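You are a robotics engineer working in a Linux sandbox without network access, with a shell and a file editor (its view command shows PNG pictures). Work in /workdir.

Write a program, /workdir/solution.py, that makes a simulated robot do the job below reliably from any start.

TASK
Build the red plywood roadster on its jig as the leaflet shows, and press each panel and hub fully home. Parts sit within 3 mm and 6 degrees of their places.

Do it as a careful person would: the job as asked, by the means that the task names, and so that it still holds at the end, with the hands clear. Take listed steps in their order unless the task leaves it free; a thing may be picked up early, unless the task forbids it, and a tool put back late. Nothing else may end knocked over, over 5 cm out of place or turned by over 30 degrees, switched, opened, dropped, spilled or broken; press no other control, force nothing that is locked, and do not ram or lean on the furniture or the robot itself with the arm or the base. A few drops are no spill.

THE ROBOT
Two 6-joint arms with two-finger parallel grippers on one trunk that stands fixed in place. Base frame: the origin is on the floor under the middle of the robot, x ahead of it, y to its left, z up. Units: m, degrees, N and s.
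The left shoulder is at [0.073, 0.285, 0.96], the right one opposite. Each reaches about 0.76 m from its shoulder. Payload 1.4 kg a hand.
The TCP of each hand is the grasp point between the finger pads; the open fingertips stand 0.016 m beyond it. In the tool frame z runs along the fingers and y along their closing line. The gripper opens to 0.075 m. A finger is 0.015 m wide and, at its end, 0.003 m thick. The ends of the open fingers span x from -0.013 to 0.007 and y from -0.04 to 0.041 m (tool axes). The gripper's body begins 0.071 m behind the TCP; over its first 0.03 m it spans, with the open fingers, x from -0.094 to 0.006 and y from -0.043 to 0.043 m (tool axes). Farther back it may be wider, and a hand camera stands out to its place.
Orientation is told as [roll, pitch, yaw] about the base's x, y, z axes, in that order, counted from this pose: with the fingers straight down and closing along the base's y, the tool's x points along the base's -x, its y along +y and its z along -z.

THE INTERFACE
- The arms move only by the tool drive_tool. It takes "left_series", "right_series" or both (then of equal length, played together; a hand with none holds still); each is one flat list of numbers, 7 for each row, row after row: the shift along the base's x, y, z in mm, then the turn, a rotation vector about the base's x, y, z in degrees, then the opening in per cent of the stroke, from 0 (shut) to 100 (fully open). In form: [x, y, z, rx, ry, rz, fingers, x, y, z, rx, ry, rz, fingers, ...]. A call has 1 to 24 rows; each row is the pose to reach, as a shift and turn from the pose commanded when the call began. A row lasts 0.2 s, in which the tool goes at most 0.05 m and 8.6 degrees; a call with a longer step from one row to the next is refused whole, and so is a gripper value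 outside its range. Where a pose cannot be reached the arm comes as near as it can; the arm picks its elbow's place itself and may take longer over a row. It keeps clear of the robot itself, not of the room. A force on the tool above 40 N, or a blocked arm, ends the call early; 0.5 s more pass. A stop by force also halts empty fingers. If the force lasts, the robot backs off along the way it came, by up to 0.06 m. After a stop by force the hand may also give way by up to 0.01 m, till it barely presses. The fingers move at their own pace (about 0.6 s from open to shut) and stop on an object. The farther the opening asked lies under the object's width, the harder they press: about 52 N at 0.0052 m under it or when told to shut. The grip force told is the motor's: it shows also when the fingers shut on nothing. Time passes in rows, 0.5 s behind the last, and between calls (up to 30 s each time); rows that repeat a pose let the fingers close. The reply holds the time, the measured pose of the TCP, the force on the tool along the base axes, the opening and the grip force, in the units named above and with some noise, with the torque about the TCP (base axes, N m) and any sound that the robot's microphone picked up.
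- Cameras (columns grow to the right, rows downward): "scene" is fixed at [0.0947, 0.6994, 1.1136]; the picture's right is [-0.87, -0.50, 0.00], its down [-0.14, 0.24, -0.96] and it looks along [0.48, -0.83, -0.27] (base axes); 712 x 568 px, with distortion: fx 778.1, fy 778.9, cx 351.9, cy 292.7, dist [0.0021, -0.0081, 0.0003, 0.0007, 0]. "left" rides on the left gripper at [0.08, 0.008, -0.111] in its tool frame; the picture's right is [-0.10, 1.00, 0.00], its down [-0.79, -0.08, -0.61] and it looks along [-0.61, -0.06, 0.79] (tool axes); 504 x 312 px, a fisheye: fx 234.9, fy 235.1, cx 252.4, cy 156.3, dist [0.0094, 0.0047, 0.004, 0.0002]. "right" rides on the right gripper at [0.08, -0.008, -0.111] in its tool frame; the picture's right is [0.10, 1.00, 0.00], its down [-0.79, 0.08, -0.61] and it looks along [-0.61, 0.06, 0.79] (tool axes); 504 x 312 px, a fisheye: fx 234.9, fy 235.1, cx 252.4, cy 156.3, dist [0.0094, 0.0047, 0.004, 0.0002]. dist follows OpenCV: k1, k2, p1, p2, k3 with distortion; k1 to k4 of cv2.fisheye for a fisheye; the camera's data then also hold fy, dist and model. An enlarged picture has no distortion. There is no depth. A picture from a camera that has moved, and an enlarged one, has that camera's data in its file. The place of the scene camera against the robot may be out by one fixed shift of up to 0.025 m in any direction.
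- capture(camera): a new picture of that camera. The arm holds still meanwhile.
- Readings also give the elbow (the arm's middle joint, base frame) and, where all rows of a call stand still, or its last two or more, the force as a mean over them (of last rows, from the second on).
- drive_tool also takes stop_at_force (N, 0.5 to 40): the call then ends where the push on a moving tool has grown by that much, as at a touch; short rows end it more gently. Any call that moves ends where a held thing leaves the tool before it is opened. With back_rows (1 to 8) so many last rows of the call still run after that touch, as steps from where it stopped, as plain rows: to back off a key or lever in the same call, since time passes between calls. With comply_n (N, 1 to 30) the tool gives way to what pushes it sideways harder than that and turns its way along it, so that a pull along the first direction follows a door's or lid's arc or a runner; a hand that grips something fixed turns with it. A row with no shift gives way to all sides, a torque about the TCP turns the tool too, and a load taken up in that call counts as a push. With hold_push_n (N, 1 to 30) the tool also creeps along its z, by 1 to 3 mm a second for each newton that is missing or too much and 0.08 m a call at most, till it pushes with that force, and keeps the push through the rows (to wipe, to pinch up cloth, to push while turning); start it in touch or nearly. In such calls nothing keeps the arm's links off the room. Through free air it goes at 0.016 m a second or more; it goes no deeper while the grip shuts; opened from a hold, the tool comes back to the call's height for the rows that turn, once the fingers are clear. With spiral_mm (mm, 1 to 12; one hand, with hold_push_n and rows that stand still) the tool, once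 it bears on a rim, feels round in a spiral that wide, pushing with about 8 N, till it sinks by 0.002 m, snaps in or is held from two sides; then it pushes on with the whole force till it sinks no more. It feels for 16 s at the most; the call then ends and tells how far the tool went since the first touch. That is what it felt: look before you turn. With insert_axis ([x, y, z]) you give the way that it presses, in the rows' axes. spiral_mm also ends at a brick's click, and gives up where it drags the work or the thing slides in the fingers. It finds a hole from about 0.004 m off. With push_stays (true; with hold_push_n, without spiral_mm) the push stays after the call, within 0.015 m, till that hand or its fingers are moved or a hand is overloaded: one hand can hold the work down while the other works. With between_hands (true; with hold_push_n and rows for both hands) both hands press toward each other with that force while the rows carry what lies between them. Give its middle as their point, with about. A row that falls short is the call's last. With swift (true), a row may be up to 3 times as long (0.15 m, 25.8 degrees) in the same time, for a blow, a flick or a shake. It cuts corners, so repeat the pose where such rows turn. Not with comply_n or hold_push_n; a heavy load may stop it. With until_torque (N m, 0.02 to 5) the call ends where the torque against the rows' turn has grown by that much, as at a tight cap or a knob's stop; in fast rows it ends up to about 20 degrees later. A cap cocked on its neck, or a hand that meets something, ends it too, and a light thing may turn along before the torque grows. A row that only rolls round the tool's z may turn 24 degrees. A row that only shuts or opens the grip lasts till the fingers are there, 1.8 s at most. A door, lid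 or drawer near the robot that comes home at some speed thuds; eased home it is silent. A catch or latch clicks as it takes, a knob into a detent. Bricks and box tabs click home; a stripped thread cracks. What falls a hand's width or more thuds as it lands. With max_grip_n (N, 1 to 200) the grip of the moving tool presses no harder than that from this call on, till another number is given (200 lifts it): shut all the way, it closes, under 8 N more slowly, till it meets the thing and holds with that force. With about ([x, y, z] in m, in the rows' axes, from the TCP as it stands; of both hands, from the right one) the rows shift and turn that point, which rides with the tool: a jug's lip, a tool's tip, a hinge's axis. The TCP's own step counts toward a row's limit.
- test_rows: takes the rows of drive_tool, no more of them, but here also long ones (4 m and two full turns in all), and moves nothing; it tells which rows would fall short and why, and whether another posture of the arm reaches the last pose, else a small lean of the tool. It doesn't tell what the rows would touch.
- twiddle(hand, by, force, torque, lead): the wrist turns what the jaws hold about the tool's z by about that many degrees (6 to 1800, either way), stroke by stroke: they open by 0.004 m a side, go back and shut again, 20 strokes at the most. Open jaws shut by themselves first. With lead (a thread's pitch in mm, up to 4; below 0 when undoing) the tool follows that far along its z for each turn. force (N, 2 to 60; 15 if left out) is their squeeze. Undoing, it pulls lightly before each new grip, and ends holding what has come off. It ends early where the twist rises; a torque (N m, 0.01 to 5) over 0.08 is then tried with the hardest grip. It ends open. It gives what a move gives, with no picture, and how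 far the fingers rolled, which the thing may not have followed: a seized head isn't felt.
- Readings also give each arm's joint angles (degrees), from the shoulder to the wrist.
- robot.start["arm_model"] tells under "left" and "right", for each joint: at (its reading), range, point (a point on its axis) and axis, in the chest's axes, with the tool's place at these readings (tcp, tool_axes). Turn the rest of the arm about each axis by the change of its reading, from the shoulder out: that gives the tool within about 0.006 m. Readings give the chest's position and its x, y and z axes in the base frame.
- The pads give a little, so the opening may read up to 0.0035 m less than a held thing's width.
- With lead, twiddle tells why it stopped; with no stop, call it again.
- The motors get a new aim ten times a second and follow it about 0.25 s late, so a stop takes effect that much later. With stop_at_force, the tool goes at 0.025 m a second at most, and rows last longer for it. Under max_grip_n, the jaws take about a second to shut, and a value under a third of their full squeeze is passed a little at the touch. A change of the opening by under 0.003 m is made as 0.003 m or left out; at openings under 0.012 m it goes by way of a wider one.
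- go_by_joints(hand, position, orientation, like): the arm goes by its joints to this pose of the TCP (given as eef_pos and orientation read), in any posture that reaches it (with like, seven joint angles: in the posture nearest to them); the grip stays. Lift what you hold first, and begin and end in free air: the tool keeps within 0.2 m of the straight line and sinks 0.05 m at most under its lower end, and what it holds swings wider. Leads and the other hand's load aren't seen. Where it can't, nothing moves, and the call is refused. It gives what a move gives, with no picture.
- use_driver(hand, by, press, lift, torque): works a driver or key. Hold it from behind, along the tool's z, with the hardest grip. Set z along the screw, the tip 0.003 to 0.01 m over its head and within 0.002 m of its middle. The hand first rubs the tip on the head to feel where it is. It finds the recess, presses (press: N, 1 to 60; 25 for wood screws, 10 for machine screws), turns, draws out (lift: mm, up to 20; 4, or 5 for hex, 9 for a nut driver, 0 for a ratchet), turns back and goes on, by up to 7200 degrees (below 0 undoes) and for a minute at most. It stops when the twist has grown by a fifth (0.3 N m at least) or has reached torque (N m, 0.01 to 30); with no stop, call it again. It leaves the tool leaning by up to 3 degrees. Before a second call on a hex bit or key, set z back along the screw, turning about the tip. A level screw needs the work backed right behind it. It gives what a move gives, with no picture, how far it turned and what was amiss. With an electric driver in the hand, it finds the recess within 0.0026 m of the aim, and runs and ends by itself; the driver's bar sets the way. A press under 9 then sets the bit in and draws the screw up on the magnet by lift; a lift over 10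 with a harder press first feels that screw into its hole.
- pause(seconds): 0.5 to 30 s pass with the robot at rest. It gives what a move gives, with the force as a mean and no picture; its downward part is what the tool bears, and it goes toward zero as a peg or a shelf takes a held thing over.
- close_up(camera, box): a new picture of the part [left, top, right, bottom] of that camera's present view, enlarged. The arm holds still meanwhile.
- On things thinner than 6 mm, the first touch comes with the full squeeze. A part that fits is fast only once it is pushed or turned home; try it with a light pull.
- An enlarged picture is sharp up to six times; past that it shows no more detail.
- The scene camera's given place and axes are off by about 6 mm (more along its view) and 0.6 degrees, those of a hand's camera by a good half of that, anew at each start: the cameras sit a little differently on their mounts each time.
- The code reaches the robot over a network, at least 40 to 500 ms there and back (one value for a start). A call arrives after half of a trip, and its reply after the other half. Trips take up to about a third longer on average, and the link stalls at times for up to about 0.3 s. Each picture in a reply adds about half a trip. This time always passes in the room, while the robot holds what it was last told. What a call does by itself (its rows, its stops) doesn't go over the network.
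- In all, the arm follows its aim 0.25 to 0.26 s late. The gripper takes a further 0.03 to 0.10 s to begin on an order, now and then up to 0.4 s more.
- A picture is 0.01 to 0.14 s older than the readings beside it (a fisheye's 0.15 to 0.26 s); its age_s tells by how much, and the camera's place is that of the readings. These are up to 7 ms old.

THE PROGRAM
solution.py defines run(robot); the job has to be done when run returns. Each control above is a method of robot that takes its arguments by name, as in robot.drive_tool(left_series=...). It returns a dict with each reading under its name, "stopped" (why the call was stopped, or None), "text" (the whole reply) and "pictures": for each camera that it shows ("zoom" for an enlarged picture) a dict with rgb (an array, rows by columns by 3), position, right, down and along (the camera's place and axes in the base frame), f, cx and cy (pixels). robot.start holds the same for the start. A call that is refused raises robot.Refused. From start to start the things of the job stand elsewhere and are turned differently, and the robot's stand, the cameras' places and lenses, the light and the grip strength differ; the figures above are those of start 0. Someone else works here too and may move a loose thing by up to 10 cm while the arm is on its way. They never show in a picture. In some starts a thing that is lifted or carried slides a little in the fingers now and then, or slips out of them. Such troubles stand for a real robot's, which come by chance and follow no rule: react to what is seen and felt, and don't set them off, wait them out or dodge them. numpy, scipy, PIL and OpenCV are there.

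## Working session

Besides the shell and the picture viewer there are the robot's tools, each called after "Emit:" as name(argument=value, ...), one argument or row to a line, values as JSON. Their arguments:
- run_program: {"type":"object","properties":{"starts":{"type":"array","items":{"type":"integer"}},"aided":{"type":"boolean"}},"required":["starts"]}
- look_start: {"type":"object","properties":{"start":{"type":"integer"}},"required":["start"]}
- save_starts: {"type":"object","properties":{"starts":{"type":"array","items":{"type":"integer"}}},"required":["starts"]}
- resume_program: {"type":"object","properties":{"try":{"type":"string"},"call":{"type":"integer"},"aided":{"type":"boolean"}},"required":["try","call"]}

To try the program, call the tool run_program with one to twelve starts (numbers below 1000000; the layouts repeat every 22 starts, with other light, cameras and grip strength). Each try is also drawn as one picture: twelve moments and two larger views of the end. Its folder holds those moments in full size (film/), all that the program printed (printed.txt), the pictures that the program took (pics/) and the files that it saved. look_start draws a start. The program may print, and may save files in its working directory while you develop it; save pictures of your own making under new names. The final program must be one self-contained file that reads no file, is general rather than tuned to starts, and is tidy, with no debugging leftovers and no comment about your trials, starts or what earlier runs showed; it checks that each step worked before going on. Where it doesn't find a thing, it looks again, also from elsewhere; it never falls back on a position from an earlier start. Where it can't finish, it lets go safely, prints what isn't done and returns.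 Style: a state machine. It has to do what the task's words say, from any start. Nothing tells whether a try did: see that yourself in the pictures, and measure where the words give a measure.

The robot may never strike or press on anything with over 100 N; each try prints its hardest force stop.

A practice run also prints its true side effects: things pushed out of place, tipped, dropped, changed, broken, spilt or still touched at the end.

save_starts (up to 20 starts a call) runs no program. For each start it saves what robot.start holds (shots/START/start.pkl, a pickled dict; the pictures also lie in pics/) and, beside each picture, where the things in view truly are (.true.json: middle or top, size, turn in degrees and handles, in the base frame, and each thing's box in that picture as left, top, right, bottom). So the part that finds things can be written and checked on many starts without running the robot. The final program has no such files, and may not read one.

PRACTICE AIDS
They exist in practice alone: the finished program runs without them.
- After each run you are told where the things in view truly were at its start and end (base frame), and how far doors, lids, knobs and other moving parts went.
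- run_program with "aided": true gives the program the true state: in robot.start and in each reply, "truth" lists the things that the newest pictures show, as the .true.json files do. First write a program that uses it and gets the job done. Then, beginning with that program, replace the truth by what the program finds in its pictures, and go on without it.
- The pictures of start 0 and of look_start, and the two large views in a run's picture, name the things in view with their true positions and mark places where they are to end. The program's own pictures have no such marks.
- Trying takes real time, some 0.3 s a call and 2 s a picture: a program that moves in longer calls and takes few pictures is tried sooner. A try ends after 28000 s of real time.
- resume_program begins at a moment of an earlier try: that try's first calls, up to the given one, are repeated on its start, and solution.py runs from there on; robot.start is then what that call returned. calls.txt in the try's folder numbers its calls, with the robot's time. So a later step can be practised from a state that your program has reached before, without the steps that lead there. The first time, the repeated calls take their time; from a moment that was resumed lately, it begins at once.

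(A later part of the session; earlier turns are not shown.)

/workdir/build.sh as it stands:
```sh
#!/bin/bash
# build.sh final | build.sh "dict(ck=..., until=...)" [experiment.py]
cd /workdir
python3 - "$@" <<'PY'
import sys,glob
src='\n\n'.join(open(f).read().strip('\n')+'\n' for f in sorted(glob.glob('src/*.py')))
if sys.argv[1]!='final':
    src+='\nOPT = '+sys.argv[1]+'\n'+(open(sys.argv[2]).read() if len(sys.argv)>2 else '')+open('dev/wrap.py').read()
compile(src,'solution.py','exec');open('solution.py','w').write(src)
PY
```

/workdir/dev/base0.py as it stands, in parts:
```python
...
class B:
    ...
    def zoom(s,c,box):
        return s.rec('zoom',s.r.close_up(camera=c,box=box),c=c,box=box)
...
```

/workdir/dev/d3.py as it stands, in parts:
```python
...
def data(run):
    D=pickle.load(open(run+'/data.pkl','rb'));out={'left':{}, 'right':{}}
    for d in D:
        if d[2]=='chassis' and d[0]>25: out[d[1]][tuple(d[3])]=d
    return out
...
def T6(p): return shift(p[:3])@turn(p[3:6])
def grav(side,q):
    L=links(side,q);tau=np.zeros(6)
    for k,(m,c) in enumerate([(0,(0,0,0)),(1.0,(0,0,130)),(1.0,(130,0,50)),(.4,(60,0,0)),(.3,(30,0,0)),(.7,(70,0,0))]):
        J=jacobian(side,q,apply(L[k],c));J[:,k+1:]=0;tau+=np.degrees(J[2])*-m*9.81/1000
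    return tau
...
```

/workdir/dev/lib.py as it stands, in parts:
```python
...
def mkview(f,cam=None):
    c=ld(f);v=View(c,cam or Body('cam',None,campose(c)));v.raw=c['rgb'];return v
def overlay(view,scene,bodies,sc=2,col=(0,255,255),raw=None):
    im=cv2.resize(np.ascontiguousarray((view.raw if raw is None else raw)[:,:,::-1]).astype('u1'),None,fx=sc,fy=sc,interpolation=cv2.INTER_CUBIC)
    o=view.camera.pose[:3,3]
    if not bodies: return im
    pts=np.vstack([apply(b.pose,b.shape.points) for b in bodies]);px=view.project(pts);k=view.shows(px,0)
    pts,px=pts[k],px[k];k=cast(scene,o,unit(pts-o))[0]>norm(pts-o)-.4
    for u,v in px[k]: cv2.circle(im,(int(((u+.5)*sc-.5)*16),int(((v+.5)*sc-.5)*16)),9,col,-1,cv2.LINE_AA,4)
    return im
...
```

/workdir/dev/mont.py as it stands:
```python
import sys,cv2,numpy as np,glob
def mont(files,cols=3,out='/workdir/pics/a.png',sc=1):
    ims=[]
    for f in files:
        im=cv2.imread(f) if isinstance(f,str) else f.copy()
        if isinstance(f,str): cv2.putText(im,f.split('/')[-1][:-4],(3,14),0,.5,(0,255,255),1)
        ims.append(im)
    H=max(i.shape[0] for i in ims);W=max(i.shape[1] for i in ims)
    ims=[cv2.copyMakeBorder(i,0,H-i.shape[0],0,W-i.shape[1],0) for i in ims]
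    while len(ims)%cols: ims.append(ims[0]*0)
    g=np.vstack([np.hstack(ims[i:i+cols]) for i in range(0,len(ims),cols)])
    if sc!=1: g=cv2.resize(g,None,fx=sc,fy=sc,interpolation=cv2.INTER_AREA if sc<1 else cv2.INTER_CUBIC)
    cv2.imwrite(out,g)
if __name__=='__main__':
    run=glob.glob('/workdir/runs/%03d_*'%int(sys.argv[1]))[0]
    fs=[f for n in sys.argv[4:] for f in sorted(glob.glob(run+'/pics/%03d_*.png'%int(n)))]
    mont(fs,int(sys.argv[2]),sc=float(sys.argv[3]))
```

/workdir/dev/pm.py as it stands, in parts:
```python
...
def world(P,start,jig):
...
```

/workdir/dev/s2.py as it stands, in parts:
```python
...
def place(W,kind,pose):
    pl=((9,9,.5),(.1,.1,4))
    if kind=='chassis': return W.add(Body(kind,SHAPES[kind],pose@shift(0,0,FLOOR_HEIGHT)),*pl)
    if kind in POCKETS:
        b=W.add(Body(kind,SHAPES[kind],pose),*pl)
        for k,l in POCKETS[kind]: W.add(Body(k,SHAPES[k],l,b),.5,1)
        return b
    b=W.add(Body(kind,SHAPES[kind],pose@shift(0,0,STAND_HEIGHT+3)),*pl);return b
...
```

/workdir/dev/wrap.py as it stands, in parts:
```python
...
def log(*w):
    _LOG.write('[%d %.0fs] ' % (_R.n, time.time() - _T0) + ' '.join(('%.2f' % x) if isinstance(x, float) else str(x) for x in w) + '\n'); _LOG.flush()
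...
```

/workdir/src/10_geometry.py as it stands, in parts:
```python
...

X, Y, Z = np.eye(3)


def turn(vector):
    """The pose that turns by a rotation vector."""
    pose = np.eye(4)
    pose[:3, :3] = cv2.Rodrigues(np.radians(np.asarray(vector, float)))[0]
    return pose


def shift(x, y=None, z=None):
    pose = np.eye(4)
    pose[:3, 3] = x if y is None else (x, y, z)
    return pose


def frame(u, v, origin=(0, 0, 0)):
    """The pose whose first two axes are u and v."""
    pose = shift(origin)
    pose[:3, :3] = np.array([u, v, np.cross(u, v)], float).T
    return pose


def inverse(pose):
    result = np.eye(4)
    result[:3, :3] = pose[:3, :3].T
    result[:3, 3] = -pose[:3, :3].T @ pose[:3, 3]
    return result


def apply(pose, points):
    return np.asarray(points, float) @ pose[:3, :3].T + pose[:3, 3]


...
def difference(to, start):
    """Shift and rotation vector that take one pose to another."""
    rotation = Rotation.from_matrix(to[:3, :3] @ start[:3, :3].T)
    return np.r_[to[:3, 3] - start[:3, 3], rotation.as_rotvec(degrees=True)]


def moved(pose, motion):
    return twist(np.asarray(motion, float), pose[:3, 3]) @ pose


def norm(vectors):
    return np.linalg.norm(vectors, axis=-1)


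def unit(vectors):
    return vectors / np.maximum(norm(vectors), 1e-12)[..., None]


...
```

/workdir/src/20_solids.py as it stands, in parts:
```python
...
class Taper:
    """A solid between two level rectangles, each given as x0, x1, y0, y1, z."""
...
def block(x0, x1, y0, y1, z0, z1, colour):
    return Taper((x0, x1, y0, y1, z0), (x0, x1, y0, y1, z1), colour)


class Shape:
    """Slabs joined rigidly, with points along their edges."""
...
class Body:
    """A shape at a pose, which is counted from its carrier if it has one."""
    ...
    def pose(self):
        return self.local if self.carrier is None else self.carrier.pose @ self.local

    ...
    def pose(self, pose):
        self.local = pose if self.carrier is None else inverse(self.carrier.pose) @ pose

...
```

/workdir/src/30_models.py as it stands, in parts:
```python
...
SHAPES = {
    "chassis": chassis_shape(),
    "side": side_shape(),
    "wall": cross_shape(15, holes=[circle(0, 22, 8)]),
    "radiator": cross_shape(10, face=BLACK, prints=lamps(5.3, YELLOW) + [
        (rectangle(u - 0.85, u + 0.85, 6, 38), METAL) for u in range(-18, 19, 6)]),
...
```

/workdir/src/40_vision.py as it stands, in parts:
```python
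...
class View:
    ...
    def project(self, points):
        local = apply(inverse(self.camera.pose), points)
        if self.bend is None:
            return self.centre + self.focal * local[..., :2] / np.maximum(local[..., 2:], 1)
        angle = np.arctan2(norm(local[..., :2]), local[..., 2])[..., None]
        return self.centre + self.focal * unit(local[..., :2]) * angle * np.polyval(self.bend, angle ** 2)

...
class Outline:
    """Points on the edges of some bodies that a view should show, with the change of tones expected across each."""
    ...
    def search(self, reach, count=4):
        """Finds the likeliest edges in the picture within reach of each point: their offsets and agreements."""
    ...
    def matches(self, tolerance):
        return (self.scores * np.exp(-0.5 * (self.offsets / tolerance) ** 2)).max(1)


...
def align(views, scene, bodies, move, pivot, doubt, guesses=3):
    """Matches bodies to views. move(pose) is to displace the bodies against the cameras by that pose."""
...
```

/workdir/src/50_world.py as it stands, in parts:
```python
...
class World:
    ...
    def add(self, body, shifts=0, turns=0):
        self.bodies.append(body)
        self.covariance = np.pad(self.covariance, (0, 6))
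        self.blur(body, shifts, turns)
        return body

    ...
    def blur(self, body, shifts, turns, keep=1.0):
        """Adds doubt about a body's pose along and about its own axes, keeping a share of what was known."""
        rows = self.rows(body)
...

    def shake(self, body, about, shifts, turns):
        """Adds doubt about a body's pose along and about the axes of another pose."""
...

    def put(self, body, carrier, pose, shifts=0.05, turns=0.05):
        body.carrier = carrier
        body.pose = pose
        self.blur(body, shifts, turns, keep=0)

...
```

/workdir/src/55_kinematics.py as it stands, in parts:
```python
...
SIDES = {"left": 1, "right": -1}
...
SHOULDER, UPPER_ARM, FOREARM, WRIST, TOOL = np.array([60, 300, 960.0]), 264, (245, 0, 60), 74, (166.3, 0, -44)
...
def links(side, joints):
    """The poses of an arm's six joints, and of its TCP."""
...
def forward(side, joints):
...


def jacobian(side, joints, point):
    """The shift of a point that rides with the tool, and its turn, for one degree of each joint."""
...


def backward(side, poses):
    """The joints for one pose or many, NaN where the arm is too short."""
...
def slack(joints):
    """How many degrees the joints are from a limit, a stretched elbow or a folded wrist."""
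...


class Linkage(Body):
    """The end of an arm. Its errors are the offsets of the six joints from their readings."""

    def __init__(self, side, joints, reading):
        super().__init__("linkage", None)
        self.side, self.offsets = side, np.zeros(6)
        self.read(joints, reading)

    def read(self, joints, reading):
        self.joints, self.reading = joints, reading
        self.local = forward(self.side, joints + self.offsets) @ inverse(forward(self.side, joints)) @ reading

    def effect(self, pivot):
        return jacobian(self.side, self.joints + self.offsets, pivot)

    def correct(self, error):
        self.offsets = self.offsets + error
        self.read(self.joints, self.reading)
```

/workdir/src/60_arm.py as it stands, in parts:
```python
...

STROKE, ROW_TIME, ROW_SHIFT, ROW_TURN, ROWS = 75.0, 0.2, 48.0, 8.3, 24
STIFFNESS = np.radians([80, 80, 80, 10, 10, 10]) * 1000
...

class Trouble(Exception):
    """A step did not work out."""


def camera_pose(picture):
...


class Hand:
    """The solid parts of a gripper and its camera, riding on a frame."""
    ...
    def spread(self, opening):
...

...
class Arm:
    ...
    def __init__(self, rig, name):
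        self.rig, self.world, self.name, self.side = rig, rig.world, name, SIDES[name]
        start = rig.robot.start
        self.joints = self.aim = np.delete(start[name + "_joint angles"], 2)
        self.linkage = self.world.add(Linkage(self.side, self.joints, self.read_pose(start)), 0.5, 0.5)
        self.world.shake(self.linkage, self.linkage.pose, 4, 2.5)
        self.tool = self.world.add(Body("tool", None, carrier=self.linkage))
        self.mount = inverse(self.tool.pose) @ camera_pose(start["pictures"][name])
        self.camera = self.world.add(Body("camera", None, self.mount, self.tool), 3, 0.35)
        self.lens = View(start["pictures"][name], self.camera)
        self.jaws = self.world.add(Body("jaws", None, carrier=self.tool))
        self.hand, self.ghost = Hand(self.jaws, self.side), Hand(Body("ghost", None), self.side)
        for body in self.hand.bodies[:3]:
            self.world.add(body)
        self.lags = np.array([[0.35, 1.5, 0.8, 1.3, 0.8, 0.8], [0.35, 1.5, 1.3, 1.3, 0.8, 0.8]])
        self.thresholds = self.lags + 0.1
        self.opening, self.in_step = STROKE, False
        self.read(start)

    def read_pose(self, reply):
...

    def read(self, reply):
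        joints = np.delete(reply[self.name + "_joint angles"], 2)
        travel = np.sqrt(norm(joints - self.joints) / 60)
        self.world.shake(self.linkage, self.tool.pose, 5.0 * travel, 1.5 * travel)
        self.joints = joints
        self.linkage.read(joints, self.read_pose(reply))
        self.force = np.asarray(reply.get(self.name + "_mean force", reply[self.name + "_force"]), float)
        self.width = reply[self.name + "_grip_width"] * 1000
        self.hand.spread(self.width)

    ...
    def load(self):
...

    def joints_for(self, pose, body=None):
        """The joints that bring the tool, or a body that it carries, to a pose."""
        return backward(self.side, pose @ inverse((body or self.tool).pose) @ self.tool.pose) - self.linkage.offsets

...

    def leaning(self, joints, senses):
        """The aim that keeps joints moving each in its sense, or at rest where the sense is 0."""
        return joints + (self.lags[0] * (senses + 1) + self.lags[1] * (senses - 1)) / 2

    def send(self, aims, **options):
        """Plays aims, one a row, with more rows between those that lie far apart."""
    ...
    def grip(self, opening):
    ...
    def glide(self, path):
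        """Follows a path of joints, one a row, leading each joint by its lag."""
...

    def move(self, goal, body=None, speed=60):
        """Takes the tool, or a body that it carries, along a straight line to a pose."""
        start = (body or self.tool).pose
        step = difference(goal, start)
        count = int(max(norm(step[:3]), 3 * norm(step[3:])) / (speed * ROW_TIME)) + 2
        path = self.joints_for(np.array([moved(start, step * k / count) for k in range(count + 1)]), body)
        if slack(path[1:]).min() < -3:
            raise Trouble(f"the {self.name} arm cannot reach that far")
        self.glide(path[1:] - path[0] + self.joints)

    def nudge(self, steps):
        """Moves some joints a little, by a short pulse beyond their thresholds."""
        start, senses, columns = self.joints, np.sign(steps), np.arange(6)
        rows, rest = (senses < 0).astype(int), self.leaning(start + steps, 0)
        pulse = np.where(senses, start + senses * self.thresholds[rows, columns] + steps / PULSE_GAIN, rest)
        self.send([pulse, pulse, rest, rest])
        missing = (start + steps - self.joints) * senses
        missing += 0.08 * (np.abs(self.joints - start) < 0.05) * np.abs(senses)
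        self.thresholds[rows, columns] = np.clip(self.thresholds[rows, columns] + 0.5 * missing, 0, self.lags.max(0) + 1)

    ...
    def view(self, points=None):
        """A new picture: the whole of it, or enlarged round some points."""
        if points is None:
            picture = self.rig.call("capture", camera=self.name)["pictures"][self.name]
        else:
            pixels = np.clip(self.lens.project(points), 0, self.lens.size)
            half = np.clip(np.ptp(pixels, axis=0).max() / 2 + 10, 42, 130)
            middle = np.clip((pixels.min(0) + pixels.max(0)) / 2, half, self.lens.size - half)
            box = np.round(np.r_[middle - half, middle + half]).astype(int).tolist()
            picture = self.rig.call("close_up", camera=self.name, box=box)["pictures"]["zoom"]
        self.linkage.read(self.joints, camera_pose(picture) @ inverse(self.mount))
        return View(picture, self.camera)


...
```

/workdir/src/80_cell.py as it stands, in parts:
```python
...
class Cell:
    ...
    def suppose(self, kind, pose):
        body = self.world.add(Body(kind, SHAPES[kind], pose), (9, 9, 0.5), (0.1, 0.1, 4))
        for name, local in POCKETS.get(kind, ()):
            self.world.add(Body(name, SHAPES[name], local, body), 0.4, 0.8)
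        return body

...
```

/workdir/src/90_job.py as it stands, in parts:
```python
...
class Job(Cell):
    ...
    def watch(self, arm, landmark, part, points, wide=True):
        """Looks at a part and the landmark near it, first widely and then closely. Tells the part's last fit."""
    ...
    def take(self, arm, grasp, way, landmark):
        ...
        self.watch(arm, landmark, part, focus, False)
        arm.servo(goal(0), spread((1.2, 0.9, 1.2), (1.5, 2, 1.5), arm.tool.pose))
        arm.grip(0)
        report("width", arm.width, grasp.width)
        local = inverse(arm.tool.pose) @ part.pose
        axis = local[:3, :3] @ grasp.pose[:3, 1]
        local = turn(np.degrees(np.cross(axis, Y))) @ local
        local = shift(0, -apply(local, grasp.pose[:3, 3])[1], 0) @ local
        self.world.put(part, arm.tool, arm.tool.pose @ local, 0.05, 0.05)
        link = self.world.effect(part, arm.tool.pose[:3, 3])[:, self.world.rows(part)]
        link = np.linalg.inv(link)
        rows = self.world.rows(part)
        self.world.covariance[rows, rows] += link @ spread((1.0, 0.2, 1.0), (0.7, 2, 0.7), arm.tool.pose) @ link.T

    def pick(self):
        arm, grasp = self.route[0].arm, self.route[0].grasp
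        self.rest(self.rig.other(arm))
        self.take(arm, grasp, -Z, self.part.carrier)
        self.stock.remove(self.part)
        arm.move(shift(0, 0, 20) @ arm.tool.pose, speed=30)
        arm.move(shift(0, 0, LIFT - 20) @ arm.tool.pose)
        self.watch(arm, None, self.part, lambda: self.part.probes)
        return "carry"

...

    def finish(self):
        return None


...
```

```bash
cd /workdir && cat > dev/d4.py <<'E'
sys_argv=__import__('sys').argv
__name__='x'
exec(open('/workdir/dev/d3.py').read())
S=[]
for run,car in (('runs/013_start0',shift(508,-50,766)),('runs/013_start1',shift(508,100,766))):
    dd=data(run);D=pickle.load(open(run+'/data.pkl','rb'))
    for name,side in SIDES.items():
        ds=list(dd[name].values());cam=ds[-1][7]
        rows=[]
        for d in ds:
            q=d[3];snd=[e for e in D if e[2]=='send' and e[1]==name and e[0]<d[0]][-1]
            a=snd[4];sense=np.sign(a[-3]-a[-1]) if len(a)>3 else np.zeros(6)
            rows.append((q,grav(side,q),sense,inverse(forward(side,q))@d[4],car@inverse(d[6])@inverse(cam)))
        S.append((run,name,side,cam,rows))
def res(p,use):
    g,b,sc,base=p[:6]*use[0],p[6:12]*use[1],p[12:18]*use[2],p[18:21]*use[3];out=[]
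    for k,(run,name,side,cam,rows) in enumerate(S):
        o=p[21+12*k:27+12*k];T=T6(p[27+12*k:33+12*k])
        for q,tau,sense,fix,tool in rows:
            P=shift(base)@forward(side,q+o+g*tau+b*sense+sc*np.sign(tau))@fix@T
            out.append(difference(tool,P)*(1,1,1,4,4,4))
    return np.array(out)
for use in ((0,0,0,0),(0,0,0,1),(1,0,0,0),(1,0,0,1),(1,1,0,1),(1,1,1,1)):
    r=least_squares(lambda p:np.r_[res(p,use).ravel(),p*.05],np.zeros(69),max_nfev=4)
    print(use,(res(r.x,use).std(0)/(1,1,1,4,4,4)).round(2),'g',r.x[:6],'back',r.x[6:12],'sg',r.x[12:18],'base',r.x[18:21])
print(r.x[21:].reshape(4,12))
pickle.dump([(s[0],s[1],T6(r.x[27+12*k:33+12*k])@s[3]) for k,s in enumerate(S)],open('dev/mounts.pkl','wb'))
print(np.array([r[1] for r in S[0][4]]).mean(0),np.array([r[1] for r in S[0][4]]).std(0))
E
time python3 dev/d4.py
```

```text
(0, 0, 0, 0) [1.13 1.3  0.86 0.19 0.3  0.18] g [0. 0. 0. 0. 0. 0.] back [0. 0. 0. 0. 0. 0.] sg [0. 0. 0. 0. 0. 0.] base [0. 0. 0.]
(0, 0, 0, 1) [1.07 1.3  0.82 0.19 0.3  0.17] g [0. 0. 0. 0. 0. 0.] back [0. 0. 0. 0. 0. 0.] sg [0. 0. 0. 0. 0. 0.] base [ 0.18 -0.99  0.29]
(1, 0, 0, 0) [1.06 1.3  0.75 0.17 0.29 0.16] g [0.   0.03 0.01 0.44 0.46 0.  ] back [ 0. -0. -0. -0. -0. -0.] sg [-0. -0.  0.  0.  0. -0.] base [ 0.  0. -0.]
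(1, 0, 0, 1) [1.   1.3  0.72 0.17 0.29 0.16] g [0.   0.03 0.01 0.43 0.45 0.  ] back [-0. -0. -0.  0. -0.  0.] sg [-0. -0.  0.  0. -0.  0.] base [ 0.18 -1.02  0.13]
(1, 1, 0, 1) [0.97 1.23 0.71 0.17 0.29 0.16] g [ 0.    0.03  0.01  0.47  0.49 -0.  ] back [-0.06  0.    0.03  0.06 -0.03 -0.01] sg [ 0. -0.  0. -0.  0. -0.] base [ 0.12 -1.03  0.16]
(1, 1, 1, 1) [0.96 1.22 0.7  0.17 0.29 0.15] g [ 0.    0.04 -0.05  0.48  0.46  0.  ] back [-0.06 -0.    0.02  0.06 -0.03 -0.01] sg [-0.   -0.3   0.35  0.17  0.01  0.  ] base [ 0.21 -1.02 -0.02]
[[-1.63  0.99 -1.09  2.54 -1.26  0.43  0.4  -0.52  0.86  0.47  1.02 -0.03]
 [-0.27 -0.74  1.01 -1.48 -1.49 -0.55  0.62 -0.38 -0.34 -0.41  0.62 -0.25]
 [ 0.23 -0.17  0.03 -0.04  1.28  0.43  0.53 -0.27  0.01  0.19  0.84 -0.21]
 [ 0.69 -0.38  0.4  -0.85  1.61  1.23  0.55  0.36 -0.29 -0.49  0.62  0.96]]
[ 0.   10.41  5.43  1.   -0.04  0.  ] [0.   1.24 0.31 0.22 0.14 0.  ]
real	0m18.881s
user	0m20.952s
sys	0m0.032s
```

```bash
cd /workdir && cat > dev/d5.py <<'E'
exec(open('/workdir/dev/d4.py').read().split('def res(')[0])
G=np.array([0,.03,.01,.45,.45,0])
def one(p,side,rows,use):
    sh=shift(SHOULDER*(1,side,1));out=[]
    for q,tau,sense,fix,tool in rows:
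        L=links(side,q+p[:6]+G*tau);P=L[-1]
        P=shift(use[1]*(p[18]*L[1][:3,2]+p[19]*L[2][:3,0]+p[20]*L[2][:3,1]+p[21]*L[3][:3,0]))@P
        P=sh@T6(p[12:18]*use[0]*(1,1,1,1,1,0))@inverse(sh)@P@fix@T6(p[6:12])
        out.append(difference(tool,P)*(1,1,1,4,4,4))
    return np.array(out)
MM=[]
for run,name,side,cam,rows in S:
  for use in ((0,0),(1,0),(0,1),(1,1)):
    r=least_squares(lambda p:np.r_[one(p,side,rows,use).ravel(),p*.1],np.zeros(22),max_nfev=10)
    print(run[-1],name[0],use,(np.sqrt((one(r.x,side,rows,use)**2).mean(0))/(1,1,1,4,4,4)).round(1),r.x[:6].round(1),r.x[6:12].round(1),r.x[12:17].round(1),r.x[18:].round(1))
  MM.append((run,name,T6(r.x[6:12])@cam))
pickle.dump(MM,open('dev/mounts.pkl','wb'))
E
time python3 dev/d5.py
```

```text
0 l (0, 0) [1.5 2.2 0.7 0.3 0.4 0.2] [-1.6  0.8 -1.6  3.4 -1.3  6. ] [1.2 3.5 2.9 0.4 0.9 5.6] [0. 0. 0. 0. 0.] [0. 0. 0. 0.]
0 l (1, 0) [0.4 0.5 0.2 0.1 0.1 0.1] [-0.5  0.3  0.5  2.5 -1.4  2.5] [1.5 0.6 0.4 0.3 0.7 0.8] [13.   2.9  1.4  0.4 -0.8] [0. 0. 0. 0.]
0 l (0, 1) [0.7 1.  0.7 0.1 0.1 0.2] [-0.4 -0.2  0.1  3.1 -0.7  2.6] [2.  0.5 2.8 0.4 0.8 1.2] [-0. -0. -0.  0.  0.] [ 4.3  2.6 10.9  2. ]
0 l (1, 1) [0.4 0.5 0.2 0.1 0.1 0.1] [-0.5  0.3  0.6  2.5 -1.4  2.6] [1.5 0.7 0.4 0.3 0.7 0.8] [12.5  2.6  1.2  0.3 -0.8] [ 0.2 -0.1  0.6  0.4]
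0 r (0, 0) [1.2 1.1 0.9 0.1 0.2 0.1] [-0.4 -1.   1.4 -1.7 -1.6 -3.5] [ 0.6  1.8 -1.3 -0.4  0.7  2.6] [0. 0. 0. 0. 0.] [0. 0. 0. 0.]
0 r (1, 0) [0.4 0.6 0.2 0.1 0.1 0.1] [-0.6  0.6 -0.3 -1.1 -2.  -1.6] [ 0.8  0.3 -0.3 -0.4  0.7  0.7] [-5.7 -1.7 -0.  -0.1 -0.8] [0. 0. 0. 0.]
0 r (0, 1) [0.5 0.6 0.6 0.1 0.1 0.1] [-0.6 -0.3  0.4 -1.5 -1.6 -1.8] [ 0.4  0.5 -1.9 -0.4  0.7  0.7] [ 0. -0. -0.  0. -0.] [-2.2 -3.   1.3  0.6]
0 r (1, 1) [0.4 0.6 0.2 0.1 0.1 0.1] [-0.6  0.4 -0.1 -1.2 -2.  -1.6] [ 0.6  0.3 -1.1 -0.4  0.7  0.6] [-3.6 -0.4 -1.1 -0.2 -0.7] [-0.5 -1.7 -0.1  0.1]
1 l (0, 0) [0.4 0.7 0.4 0.1 0.1 0.1] [ 0.3 -0.3 -0.1  0.2  1.4  2.3] [0.9 1.  0.3 0.2 0.9 1.6] [0. 0. 0. 0. 0.] [0. 0. 0. 0.]
1 l (1, 0) [0.3 0.7 0.3 0.1 0.1 0.1] [ 0.3  0.2  0.1 -0.   1.1  2.1] [1.  0.9 0.3 0.2 0.8 1.3] [ 0.4 -0.1  1.1  0.2 -0.5] [0. 0. 0. 0.]
1 l (0, 1) [0.3 0.7 0.4 0.1 0.1 0.1] [ 0.4 -0.2  0.   0.1  1.4  2.3] [0.9 0.9 0.8 0.2 0.9 1.6] [ 0. -0.  0. -0. -0.] [ 0.5  0.3  0.4 -1.1]
1 l (1, 1) [0.3 0.7 0.2 0.1 0.1 0.1] [ 0.3  0.2 -0.   0.   1.1  2.3] [1.  0.9 0.7 0.2 0.8 1.4] [-0.7  0.4  1.2  0.1 -0.5] [ 0.5  0.8  0.  -0.3]
1 r (0, 0) [0.7 0.6 0.4 0.1 0.1 0.1] [ 0.6 -0.7  0.8 -0.9  1.6  0.1] [ 0.9  1.4 -0.6 -0.5  0.7  2. ] [0. 0. 0. 0. 0.] [0. 0. 0. 0.]
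1 r (1, 0) [0.6 0.6 0.2 0.1 0.1 0.1] [ 0.4 -0.5  0.3 -0.8  1.4  0.1] [ 0.9  1.3 -0.1 -0.6  0.7  2. ] [-2.3  0.2  0.5 -0.2 -0. ] [0. 0. 0. 0.]
1 r (0, 1) [0.7 0.6 0.3 0.1 0.1 0.1] [ 0.5 -0.4  0.4 -0.9  1.6 -0.1] [ 0.8  1.6 -0.6 -0.6  0.7  2.1] [ 0.  0. -0. -0.  0.] [-0.3 -1.2  1.2  0.3]
1 r (1, 1) [0.6 0.6 0.3 0.1 0.1 0.1] [ 0.4 -0.8  0.5 -0.8  1.4  0.4] [ 0.7  1.2 -0.9 -0.6  0.7  1.7] [-0.1  2.2 -1.2 -0.3  0. ] [-0.6 -2.   0.1  0.2]
real	0m9.291s
user	0m9.433s
sys	0m0.036s
```

```bash
cd /workdir && cat > dev/g1.py <<'E'
exec(open('/workdir/dev/lib.py').read())
from scipy.optimize import least_squares
MM=pickle.load(open('dev/mounts.pkl','rb'))
L0=np.array([(-4, 5.5, 0, 1.7, 16), (-7, 7, 0, 1.75, 14.5), (-28, 8.1, 0, 6.4, -13.9), (-37, 8.3, 0.8, 10.5, -24),(-57, 8.6, 1.7, 15.4, -36), (-94, 9, 3, 22.7, -54), (-94, 9, 3, 22.7, -62)],float)
def shape(L,sign):
    back = [(-11, -9, 1.9, 2.3, 10), (-48, -37, 3.5, 9, -24), (-90, -80, 4, 16, -45)];pieces=[]
    for rect,sharp in ((L,True),(back,False)):
        rect=[(x0,x1,sign*y0,sign*y1,z) for x0,x1,y0,y1,z in rect]
        pieces+=[Taper(a,b,HAND,sharp) for a,b in zip(rect,rect[1:])]
    return pieces
def lines(L,w):
    return np.vstack([np.vstack([t.lines() for t in shape(L,s) if t.sharp])+(0,s*w/2,0) for s in (1,-1)])
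P=[]
for k,(run,name,cam) in enumerate(MM):
    fs=sorted(glob.glob(run+'/pics/*zoom.png'))[:6];fs=fs[:3] if name=='right' else fs[3:]
    for f,w in zip(fs,(75,34,12)):
        P.append((k,f,w,mkview(f,Body('c',None,cam))))
print([p[1][-12:] for p in P])
def unpack(p): return L0+p[:35].reshape(7,5),p[35:51].reshape(4,4),p[51:54]
def setcam(k,c,v):
    run,name,cam=MM[k];v.camera.local=shift(c[k,:3])@turn(c[k,3]*Z)@cam
p=np.zeros(54)
for k,(run,name,cam) in enumerate(MM):
    nom=frame(unit(np.array([-.1*SIDES[name],1,0])),unit(np.array([-.79,-.08*SIDES[name],-.61])))
    p[35+4*k+3]=-difference(cam,nom)[5]
    v=P[3*k][3];v.camera.local=turn(p[35+4*k+3]*Z)@cam
    j=Body('j',None);h=Hand(j,1);h.spread(75)
    def mv(T): v.camera.local=inverse(T)@v.camera.local
    f=align([v],h.bodies[:3]+[Body('bg',Shape(block(-900,900,-900,900,200,210,TABLE)))],h.fingers,mv,np.zeros(3),spread(3,(.01,.01,.5)))
    d=difference(v.camera.local,cam);p[35+4*k+3]=d[5];p[35+4*k:35+4*k+3]=v.camera.local[:3,3]-(turn(d[5]*Z)@cam)[:3,3];print(f.quality,d)
for it in range(4):
    L,c,dw=unpack(p);data=[];qs=[]
    for n,(k,f,w,v) in enumerate(P):
        setcam(k,c,v);w=w+dw[n%3]
        bs=[Body('f',Shape(*shape(L,s)),shift(0,s*w/2,0)) for s in (1,-1)]
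        sc=bs+[Body('p',SHAPES['palm']),Body('bg',Shape(block(-900,900,-900,900,200,210,TABLE)))]
        o=Outline(v,sc,bs,2.0,True).search(7 if it<2 else 4);good=(o.scores[:,0]>.3)
        tg=(o.pixels+o.offsets[:,:1]*o.across)[good];ln=lines(L,w);pts=o.points[good]
        a,b=ln[:,0],ln[:,1];t=np.clip(np.einsum('nlj,lj->nl',pts[:,None]-a,b-a)/np.sum((b-a)**2,1),0,1)
        idx=norm(pts[:,None]-a-t[...,None]*(b-a)).argmin(1);data.append((tg,idx,t[np.arange(len(idx)),idx],o.across[good]));qs.append(np.average(o.matches(1.2),weights=o.weights))
        if it==3 and n in (0,2,4,5): cv2.imwrite('pics/g%d.png'%n,overlay(v,sc,bs,1.3))
    def res(p):
        L,c,dw=unpack(p);r=[]
        for n,((k,f,w,v),(tg,idx,t,ac)) in enumerate(zip(P,data)):
            setcam(k,c,v);ln=lines(L,w+dw[n%3])[idx];r.append(np.sum((v.project(ln[:,0]+t[:,None]*(ln[:,1]-ln[:,0]))-tg)*ac,1))
        wt=np.ones((7,5))*1.5;wt[0,4]=20
        return np.r_[np.concatenate(r),p[:35]*wt.ravel(),dw*3,(p[35:51].reshape(4,4)[:,[0,2]]*6).ravel()]
    r=least_squares(res,p,loss='soft_l1',max_nfev=6);p=r.x;print(np.round(qs,2),np.median(np.abs(r.fun)))
for x in unpack(p): print(x)
mont(['pics/g%d.png'%n for n in (0,2,4,5)],2,'/workdir/m.png',.8)
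E
time python3 dev/g1.py
```

```text
['020_zoom.png', '022_zoom.png', '024_zoom.png', '009_zoom.png', '011_zoom.png', '013_zoom.png', '021_zoom.png', '023_zoom.png', '026_zoom.png', '009_zoom.png', '011_zoom.png', '014_zoom.png']
0.4446165513472887 [ 0.05 -1.12 -0.62  0.   -0.   -0.49]
0.7055105328951309 [ 0.37 -2.22  1.51  0.   -0.   -1.18]
0.6197930570832192 [ 0.38 -2.42 -1.07 -0.   -0.   -1.18]
0.6675258389719008 [-0.04 -4.86  1.18  0.   -0.   -2.28]
[0.44 0.04 0.2  0.71 0.27 0.12 0.62 0.22 0.17 0.67 0.43 0.14] 0.6102226284927447
[0.41 0.12 0.2  0.65 0.5  0.29 0.62 0.55 0.33 0.69 0.7  0.26] 0.6445023309700713
[0.42 0.26 0.39 0.6  0.49 0.5  0.63 0.57 0.42 0.69 0.77 0.61] 0.5736925142736411
[0.41 0.27 0.38 0.63 0.49 0.48 0.64 0.58 0.43 0.69 0.79 0.64] 0.5566024284285622
[[ -3.76   4.58   0.17   1.7   15.99]
 [ -5.39   6.81  -0.4    2.57  13.69]
 [-27.46   6.46   0.11   7.39 -12.52]
 [-37.05   6.81   1.07  11.31 -22.59]
 [-56.92   7.2    2.65  16.62 -35.66]
 [-94.     8.5    3.    22.31 -54.14]
 [-94.     9.     3.    22.7  -62.  ]]
[[-0.51 -0.55 -0.2  -0.67]
 [ 0.83 -0.53  0.6  -1.21]
 [-0.05 -0.78 -1.29 -1.38]
 [ 0.3  -1.21  0.9  -1.8 ]]
[-0.23  0.37  0.43]
real	0m24.594s
user	0m26.162s
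sys	0m0.164s
```

View /workdir/m.png

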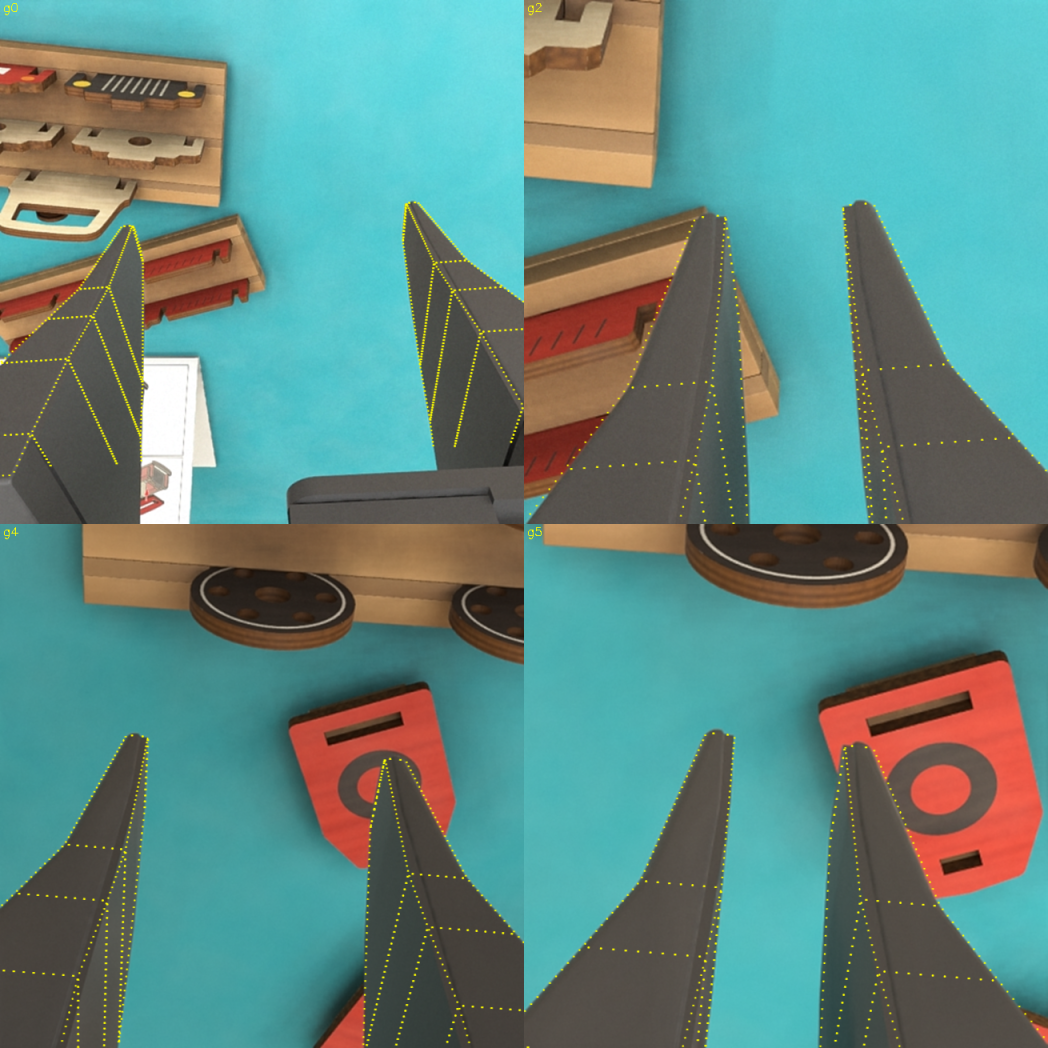

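```bash
cd /workdir
cat > /workdir/dev/ed.py <<'E'
def sub(f,a,b,n=1):
    f='/workdir/src/'+[x for x in __import__('os').listdir('/workdir/src') if x.startswith(str(f))][0] if isinstance(f,int) else f
    s=open(f).read(); assert a in s,(f,a); open(f,'w').write(s.replace(a,b,n))
def between(f,a,b,new):
    f='/workdir/src/'+[x for x in __import__('os').listdir('/workdir/src') if x.startswith(str(f))][0] if isinstance(f,int) else f
    s=open(f).read(); i=s.index(a); j=s.index(b,i+1) if b else len(s); open(f,'w').write(s[:i]+new+s[j:])
E
python3 - <<'E'
exec(open('/workdir/dev/ed.py').read())
between(55,'class Linkage',None,'''class Linkage(Body):
    """The end of an arm on its stand. Its errors are the offsets of the six joints from their readings."""

    def __init__(self, side, stand, joints, reading):
        super().__init__("linkage", None, carrier=stand)
        self.side, self.offsets = side, np.zeros(6)
        self.read(joints, reading)

    def at(self, joints):
        return forward(self.side, joints + self.offsets)

    def read(self, joints, reading):
        self.joints, self.reading = joints, reading
        self.local = self.at(joints) @ inverse(forward(self.side, joints)) @ reading

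    def effect(self, pivot):
        stand = self.carrier.pose
        rates = jacobian(self.side, self.joints + self.offsets, apply(inverse(stand), pivot))
        return np.kron(np.eye(2), stand[:3, :3]) @ rates

    def correct(self, error):
        self.offsets = self.offsets + error
        self.read(self.joints, self.reading)
''')
sub(50,'''    def put(self''','''    def loosen(self, body, shifts, turns, keep):
        """Lets a body that wanders round its carrier forget part of where it was."""
        body.local = moved(np.eye(4), keep * difference(body.local, np.eye(4)))
        self.blur(body, shifts * np.sqrt(1 - keep ** 2), turns * np.sqrt(1 - keep ** 2), keep)

    def put(self''')
between(60,'        self.joints = self.aim = np.delete(start','        self.lens =','''        self.joints = self.aim = np.delete(start[name + "_joint angles"], 2)
        self.stand = self.world.add(Body("stand", None))
        self.world.shake(self.stand, shift(SHOULDER * (1, self.side, 1)), (5, 3, 2), 0.5)
        self.linkage = self.world.add(Linkage(self.side, self.stand, self.joints, self.read_pose(start)),
                                      (1.0, 1.0, 1.0), (1.6, 1.6, 1.6))
        self.play = self.world.add(Body("play", None, carrier=self.linkage), *PLAY)
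        seat = shift(1, 0, -0.3) @ turn((0.35 * self.side, 0.78, 0))
        self.tool = self.world.add(Body("tool", None, seat, self.play), 0.6, 0.2)
        self.mount = inverse(self.linkage.reading) @ camera_pose(start["pictures"][name])
        self.camera = self.world.add(Body("camera", None, inverse(seat) @ self.mount, self.tool), 3, 0.4)
''')
sub(60,'''

class Trouble''','''PLAY = (1.2, 0.25)


class Trouble''')
between(60,'        travel = np.sqrt(norm(joints','        self.joints = joints\n','''        travel = norm(joints - self.joints)
        if travel > 0.15:
            self.world.loosen(self.play, *PLAY, 0.95 * np.exp(-travel / 30))
''')
between(60,'        return backward(self.side, pose @','    def leaning','''        end = inverse(self.stand.pose) @ pose @ inverse((body or self.tool).pose) @ self.linkage.pose
        return backward(self.side, end) - self.linkage.offsets

    def tool_at(self, joints):
        return self.stand.pose @ self.linkage.at(joints) @ self.play.local @ self.tool.local

''')
between(60,'    def move(self','    def nudge','''    def path(self, poses, body):
        """The joints that take the tool, or a body that it carries, through some poses."""
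        path = self.joints_for(np.array([(body or self.tool).pose, *poses]), body)
        if slack(path[1:]).min() < -3:
            raise Trouble(f"the {self.name} arm cannot reach that far")
        return path[1:] - path[0] + self.joints

    def move(self, goal, body=None, speed=60):
        """Takes the tool, or a body that it carries, along a straight line to a pose."""
        self.glide(self.path(line((body or self.tool).pose, goal, speed), body))

    def push(self, poses, forces, point, body=None, hold=2):
        """Follows poses while a point that rides with the tool pushes with forces; the last one stays on."""
        path, rates = self.path(poses, body), self.linkage.effect(point)
        forces = np.broadcast_to(forces, (len(path), 3))
        onward = np.linalg.solve(rates, np.r_[unit(forces[-1]), 0, 0, 0])
        senses = np.clip((np.diff(np.vstack([self.joints, path]), axis=0) + 0.6 * onward) / 0.02, -1, 1)
        aims = list(self.leaning(path, senses) + np.degrees(forces @ rates[:3]) / STIFFNESS)
        self.send(aims + aims[-1:] * hold)

    def relax(self):
        """Takes the load off the joints where they stand."""
        for _ in range(2):
            self.send(np.linspace(self.aim, self.leaning(self.joints, 0), 3)[[1, 2, 2]])

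''')
sub(60,'''        self.linkage.read(self.joints, camera_pose''','''        self.world.loosen(self.play, *PLAY, 0.99)
        self.linkage.read(self.joints, camera_pose''')
sub(10,'''def norm(vectors)''','''def line(start, goal, speed):
    """The poses on the straight way to a goal, one for each row of a move at a speed."""
    step = difference(goal, start)
    count = int(max(norm(step[:3]), 3 * norm(step[3:])) / (speed * ROW_TIME)) + 2
    return [moved(start, step * (k + 1) / count) for k in range(count)]


def norm(vectors)''')
sub(10,'X, Y, Z = np.eye(3)\n','X, Y, Z = np.eye(3)\nROW_TIME = 0.2\n')
sub(60,'STROKE, ROW_TIME, ROW_SHIFT, ROW_TURN, ROWS = 75.0, 0.2, 48.0','STROKE, ROW_SHIFT, ROW_TURN, ROWS = 75.0, 48.0')
sub(80,'''(9, 9, 0.5), (0.1, 0.1, 4))''','''(12, 12, 0.5), (0.1, 0.1, 4))''')
between(90,'        link = self.world.effect(part','    def pick','''        self.world.shake(part, arm.tool.pose @ shift(0, 0, 12), (1.0, 0.2, 1.0), (0.7, 2, 0.7))

''')
sub(90,'arm.tool.pose @ local, 0.05, 0.05)','arm.tool.pose @ local)')
sub(90,'''    def finish(self):''','''    def misfit(self):
        """How the part lies against its home, in the car's axes."""
        return difference(inverse(self.car.pose) @ self.part.pose, self.home)

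    def height(self):
        return -self.misfit()[:3] @ self.place.way

    def observe(self, arm, wide=False):
        part = self.part
        return self.watch(arm, self.car, part, lambda: np.vstack([part.probes, apply(self.seat(0), part.shape.probes)]), wide)

    def bear(self, arm, height, force, speed=15):
        way = self.car.pose[:3, :3] @ self.place.way
        poses = line(self.part.pose, self.seat(height), speed)
        arm.push(poses, force * way, self.part.middle, self.part)

    def finish(self):''')
E
cat > dev/e10.py <<'E'
def st(job,arm,tag):
    a=job.misfit(); job.world.shake(job.part,arm.tool.pose,(.5,.1,.5),(.3,.5,.3)); job.world.blur(arm.play,1.5,.5); job.observe(arm); log('==',tag,'read',a.round(1),'seen',job.misfit().round(1),'F',arm.force,'w',arm.width)
def experiment(job):
    while job.state!='insert': job.step()
    arm=job.route[0].arm;p=job.place
    st(job,arm,'hover')
    job.bear(arm,p.entry-5,1); st(job,arm,'entry')
    job.bear(arm,p.guided-3,2); st(job,arm,'guided')
    job.bear(arm,0,2); st(job,arm,'home2')
    for F in (5,10,15,20,25,30):
        job.bear(arm,0,F); st(job,arm,'home%d'%F)
    arm.relax(); st(job,arm,'relaxed')
    arm.grip(14); job.world.put(job.part,job.car,job.part.pose,1,1); arm.move(shift(0,0,45)@arm.tool.pose); job.observe(arm,True); log('== final',job.misfit())
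E
./build.sh "dict(quiet=1)" dev/e10.py
```

```text
(no output)
```

Emit:
run_program(
  starts=[0,3],
)

```text
start 0: the program ran to its end; ended at 74 s after 42 calls; force stops 0; side effects: none; picture: runs/014_start0/film.png
truly, at the start (base frame, m): black road wheel middle [0.416, -0.23, 0.775], turned -89.0 degrees; black road wheel middle [0.417, -0.32, 0.775], turned -89.0 degrees; black road wheel middle [0.458, -0.229, 0.775], turned -89.0 degrees; black road wheel middle [0.459, -0.319, 0.775], turned -89.0 degrees; red body side middle [0.579, 0.184, 0.767], turned -164.0 degrees; red body side middle [0.619, 0.196, 0.767], turned -164.0 degrees; black radiator middle [0.416, 0.25, 0.775], turned -98.0 degrees; red tailboard middle [0.403, 0.151, 0.775], turned -98.0 degrees; pale cross wall middle [0.454, 0.244, 0.775], turned -98.0 degrees; pale cross wall middle [0.44, 0.145, 0.775], turned -98.0 degrees; big windscreen middle [0.491, 0.189, 0.791], turned -98.0 degrees; striped engine cover middle [0.678, -0.229, 0.757], turned -111.0 degrees; red rear deck middle [0.543, -0.265, 0.757], turned -67.0 degrees; pale hub middle [0.374, -0.186, 0.76], turned 91.0 degrees; pale hub middle [0.374, -0.246, 0.76], turned 91.0 degrees; pale hub middle [0.375, -0.306, 0.76], turned 91.0 degrees
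truly, at the end (base frame, m): black road wheel middle [0.416, -0.23, 0.775], turned -89.0 degrees; black road wheel middle [0.417, -0.32, 0.775], turned -89.0 degrees; black road wheel middle [0.458, -0.229, 0.775], turned -89.0 degrees; black road wheel middle [0.459, -0.319, 0.775], turned -89.0 degrees; red body side middle [0.583, 0.195, 0.778], turned -155.0 degrees; red body side middle [0.619, 0.196, 0.767], turned -163.0 degrees; black radiator middle [0.416, 0.25, 0.775], turned -98.0 degrees; red tailboard middle [0.403, 0.151, 0.775], turned -98.0 degrees; pale cross wall middle [0.454, 0.244, 0.775], turned -98.0 degrees; pale cross wall middle [0.44, 0.145, 0.775], turned -98.0 degrees; big windscreen middle [0.491, 0.189, 0.791], turned -98.0 degrees; striped engine cover middle [0.678, -0.229, 0.757], turned -111.0 degrees; red rear deck middle [0.543, -0.265, 0.757], turned -67.0 degrees; pale hub middle [0.374, -0.186, 0.76], turned 91.0 degrees; pale hub middle [0.374, -0.246, 0.76], turned 91.0 degrees; pale hub middle [0.375, -0.306, 0.76], turned 91.0 degrees
^^^^^^^^^^^^^^^^^^^^^^^^^^^^^^^^^^^^^^^^^^
  File "solution.py", line 1422, in travel
    arm.glide(min(options, key=lambda option: option[0])[1][::-2][::-1])
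    ~~~~~~~~~^^^^^^^^^^^^^^^^^^^^^^^^^^^^^^^^^^^^^^^^^^^^^^^^^^^^^^^^^^^
  File "solution.py", line 1060, in glide
    self.send(aims + [aims[-1]] * 3 + [self.leaning(path[-1], 0)] * 2)
    ~~~~~~~~~^^^^^^^^^^^^^^^^^^^^^^^^^^^^^^^^^^^^^^^^^^^^^^^^^^^^^^^^^
  File "solution.py", line 1726, in _sd
    q0 = s.joints; _send(s, aims, **k); _DATA.append((_R.n, s.name, 'send', q0, np.array(aims), s.joints, s.force))
                   ~~~~~^^^^^^^^^^^^^^
  File "solution.py", line 1038, in send
    raise Trouble(f"the {self.name} arm stopped: {reply['stopped'] or reply['text'].splitlines()[0]}")
<run_path>.Trouble: the left arm stopped: stopped in row 8 (left hand): the held thing left the tool; the commanded pose is now the measured one

calls 42 real 52 sim 73.7

start 3: the program ran to its end; ended at 133 s after 89 calls; force stops 0; side effects: big side is still touched; picture: runs/014_start3/film.png
truly, at the start (base frame, m): black road wheel middle [0.39, -0.28, 0.775], turned -100.0 degrees; black road wheel middle [0.375, -0.368, 0.775], turned -100.0 degrees; black road wheel middle [0.432, -0.286, 0.775], turned -100.0 degrees; black road wheel middle [0.417, -0.375, 0.775], turned -100.0 degrees; red body side middle [0.539, 0.185, 0.767], turned -154.0 degrees; red body side middle [0.577, 0.204, 0.767], turned -154.0 degrees; black radiator middle [0.352, 0.206, 0.775], turned -100.0 degrees; red tailboard middle [0.335, 0.108, 0.775], turned -100.0 degrees; pale cross wall middle [0.39, 0.2, 0.775], turned -100.0 degrees; pale cross wall middle [0.372, 0.101, 0.775], turned -100.0 degrees; big windscreen middle [0.425, 0.143, 0.791], turned -100.0 degrees; striped engine cover middle [0.523, -0.329, 0.757], turned -109.0 degrees; red rear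 deck middle [0.607, -0.444, 0.757], turned -116.0 degrees; pale hub middle [0.356, -0.228, 0.76], turned 80.0 degrees; pale hub middle [0.346, -0.287, 0.76], turned 80.0 degrees; pale hub middle [0.336, -0.347, 0.76], turned 80.0 degrees
truly, at the end (base frame, m): black road wheel middle [0.39, -0.28, 0.775], turned -100.0 degrees; black road wheel middle [0.375, -0.368, 0.775], turned -100.0 degrees; black road wheel middle [0.432, -0.286, 0.775], turned -100.0 degrees; black road wheel middle [0.417, -0.375, 0.775], turned -100.0 degrees; red body side middle [0.462, -0.065, 0.797], turned -90.0 degrees; red body side middle [0.577, 0.204, 0.767], turned -153.0 degrees; black radiator middle [0.352, 0.206, 0.775], turned -100.0 degrees; red tailboard middle [0.335, 0.108, 0.775], turned -100.0 degrees; pale cross wall middle [0.39, 0.2, 0.775], turned -100.0 degrees; pale cross wall middle [0.372, 0.101, 0.775], turned -100.0 degrees; big windscreen middle [0.425, 0.143, 0.791], turned -100.0 degrees; striped engine cover middle [0.523, -0.329, 0.757], turned -109.0 degrees; red rear deck middle [0.607, -0.444, 0.757], turned -116.0 degrees; pale hub middle [0.356, -0.228, 0.76], turned 80.0 degrees; pale hub middle [0.346, -0.287, 0.76], turned 80.0 degrees; pale hub middle [0.336, -0.347, 0.76], turned 80.0 degrees
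          ~~~~~~~~~~^^^^^
  File "solution.py", line 1658, in experiment
    job.bear(arm,0,F); st(job,arm,'home%d'%F)
    ~~~~~~~~^^^^^^^^^
  File "solution.py", line 1638, in bear
    arm.push(poses, force * way, self.part.middle, self.part)
    ~~~~~~~~^^^^^^^^^^^^^^^^^^^^^^^^^^^^^^^^^^^^^^^^^^^^^^^^^
  File "solution.py", line 1084, in push
    self.send(aims + aims[-1:] * hold)
    ~~~~~~~~~^^^^^^^^^^^^^^^^^^^^^^^^^
  File "solution.py", line 1726, in _sd
    q0 = s.joints; _send(s, aims, **k); _DATA.append((_R.n, s.name, 'send', q0, np.array(aims), s.joints, s.force))
                   ~~~~~^^^^^^^^^^^^^^
  File "solution.py", line 1038, in send
    raise Trouble(f"the {self.name} arm stopped: {reply['stopped'] or reply['text'].splitlines()[0]}")
<run_path>.Trouble: the left arm stopped: stopped in row 4 (left hand): the arm was blocked; the commanded pose is now the measured one

calls 89 real 110 sim 132.6
```

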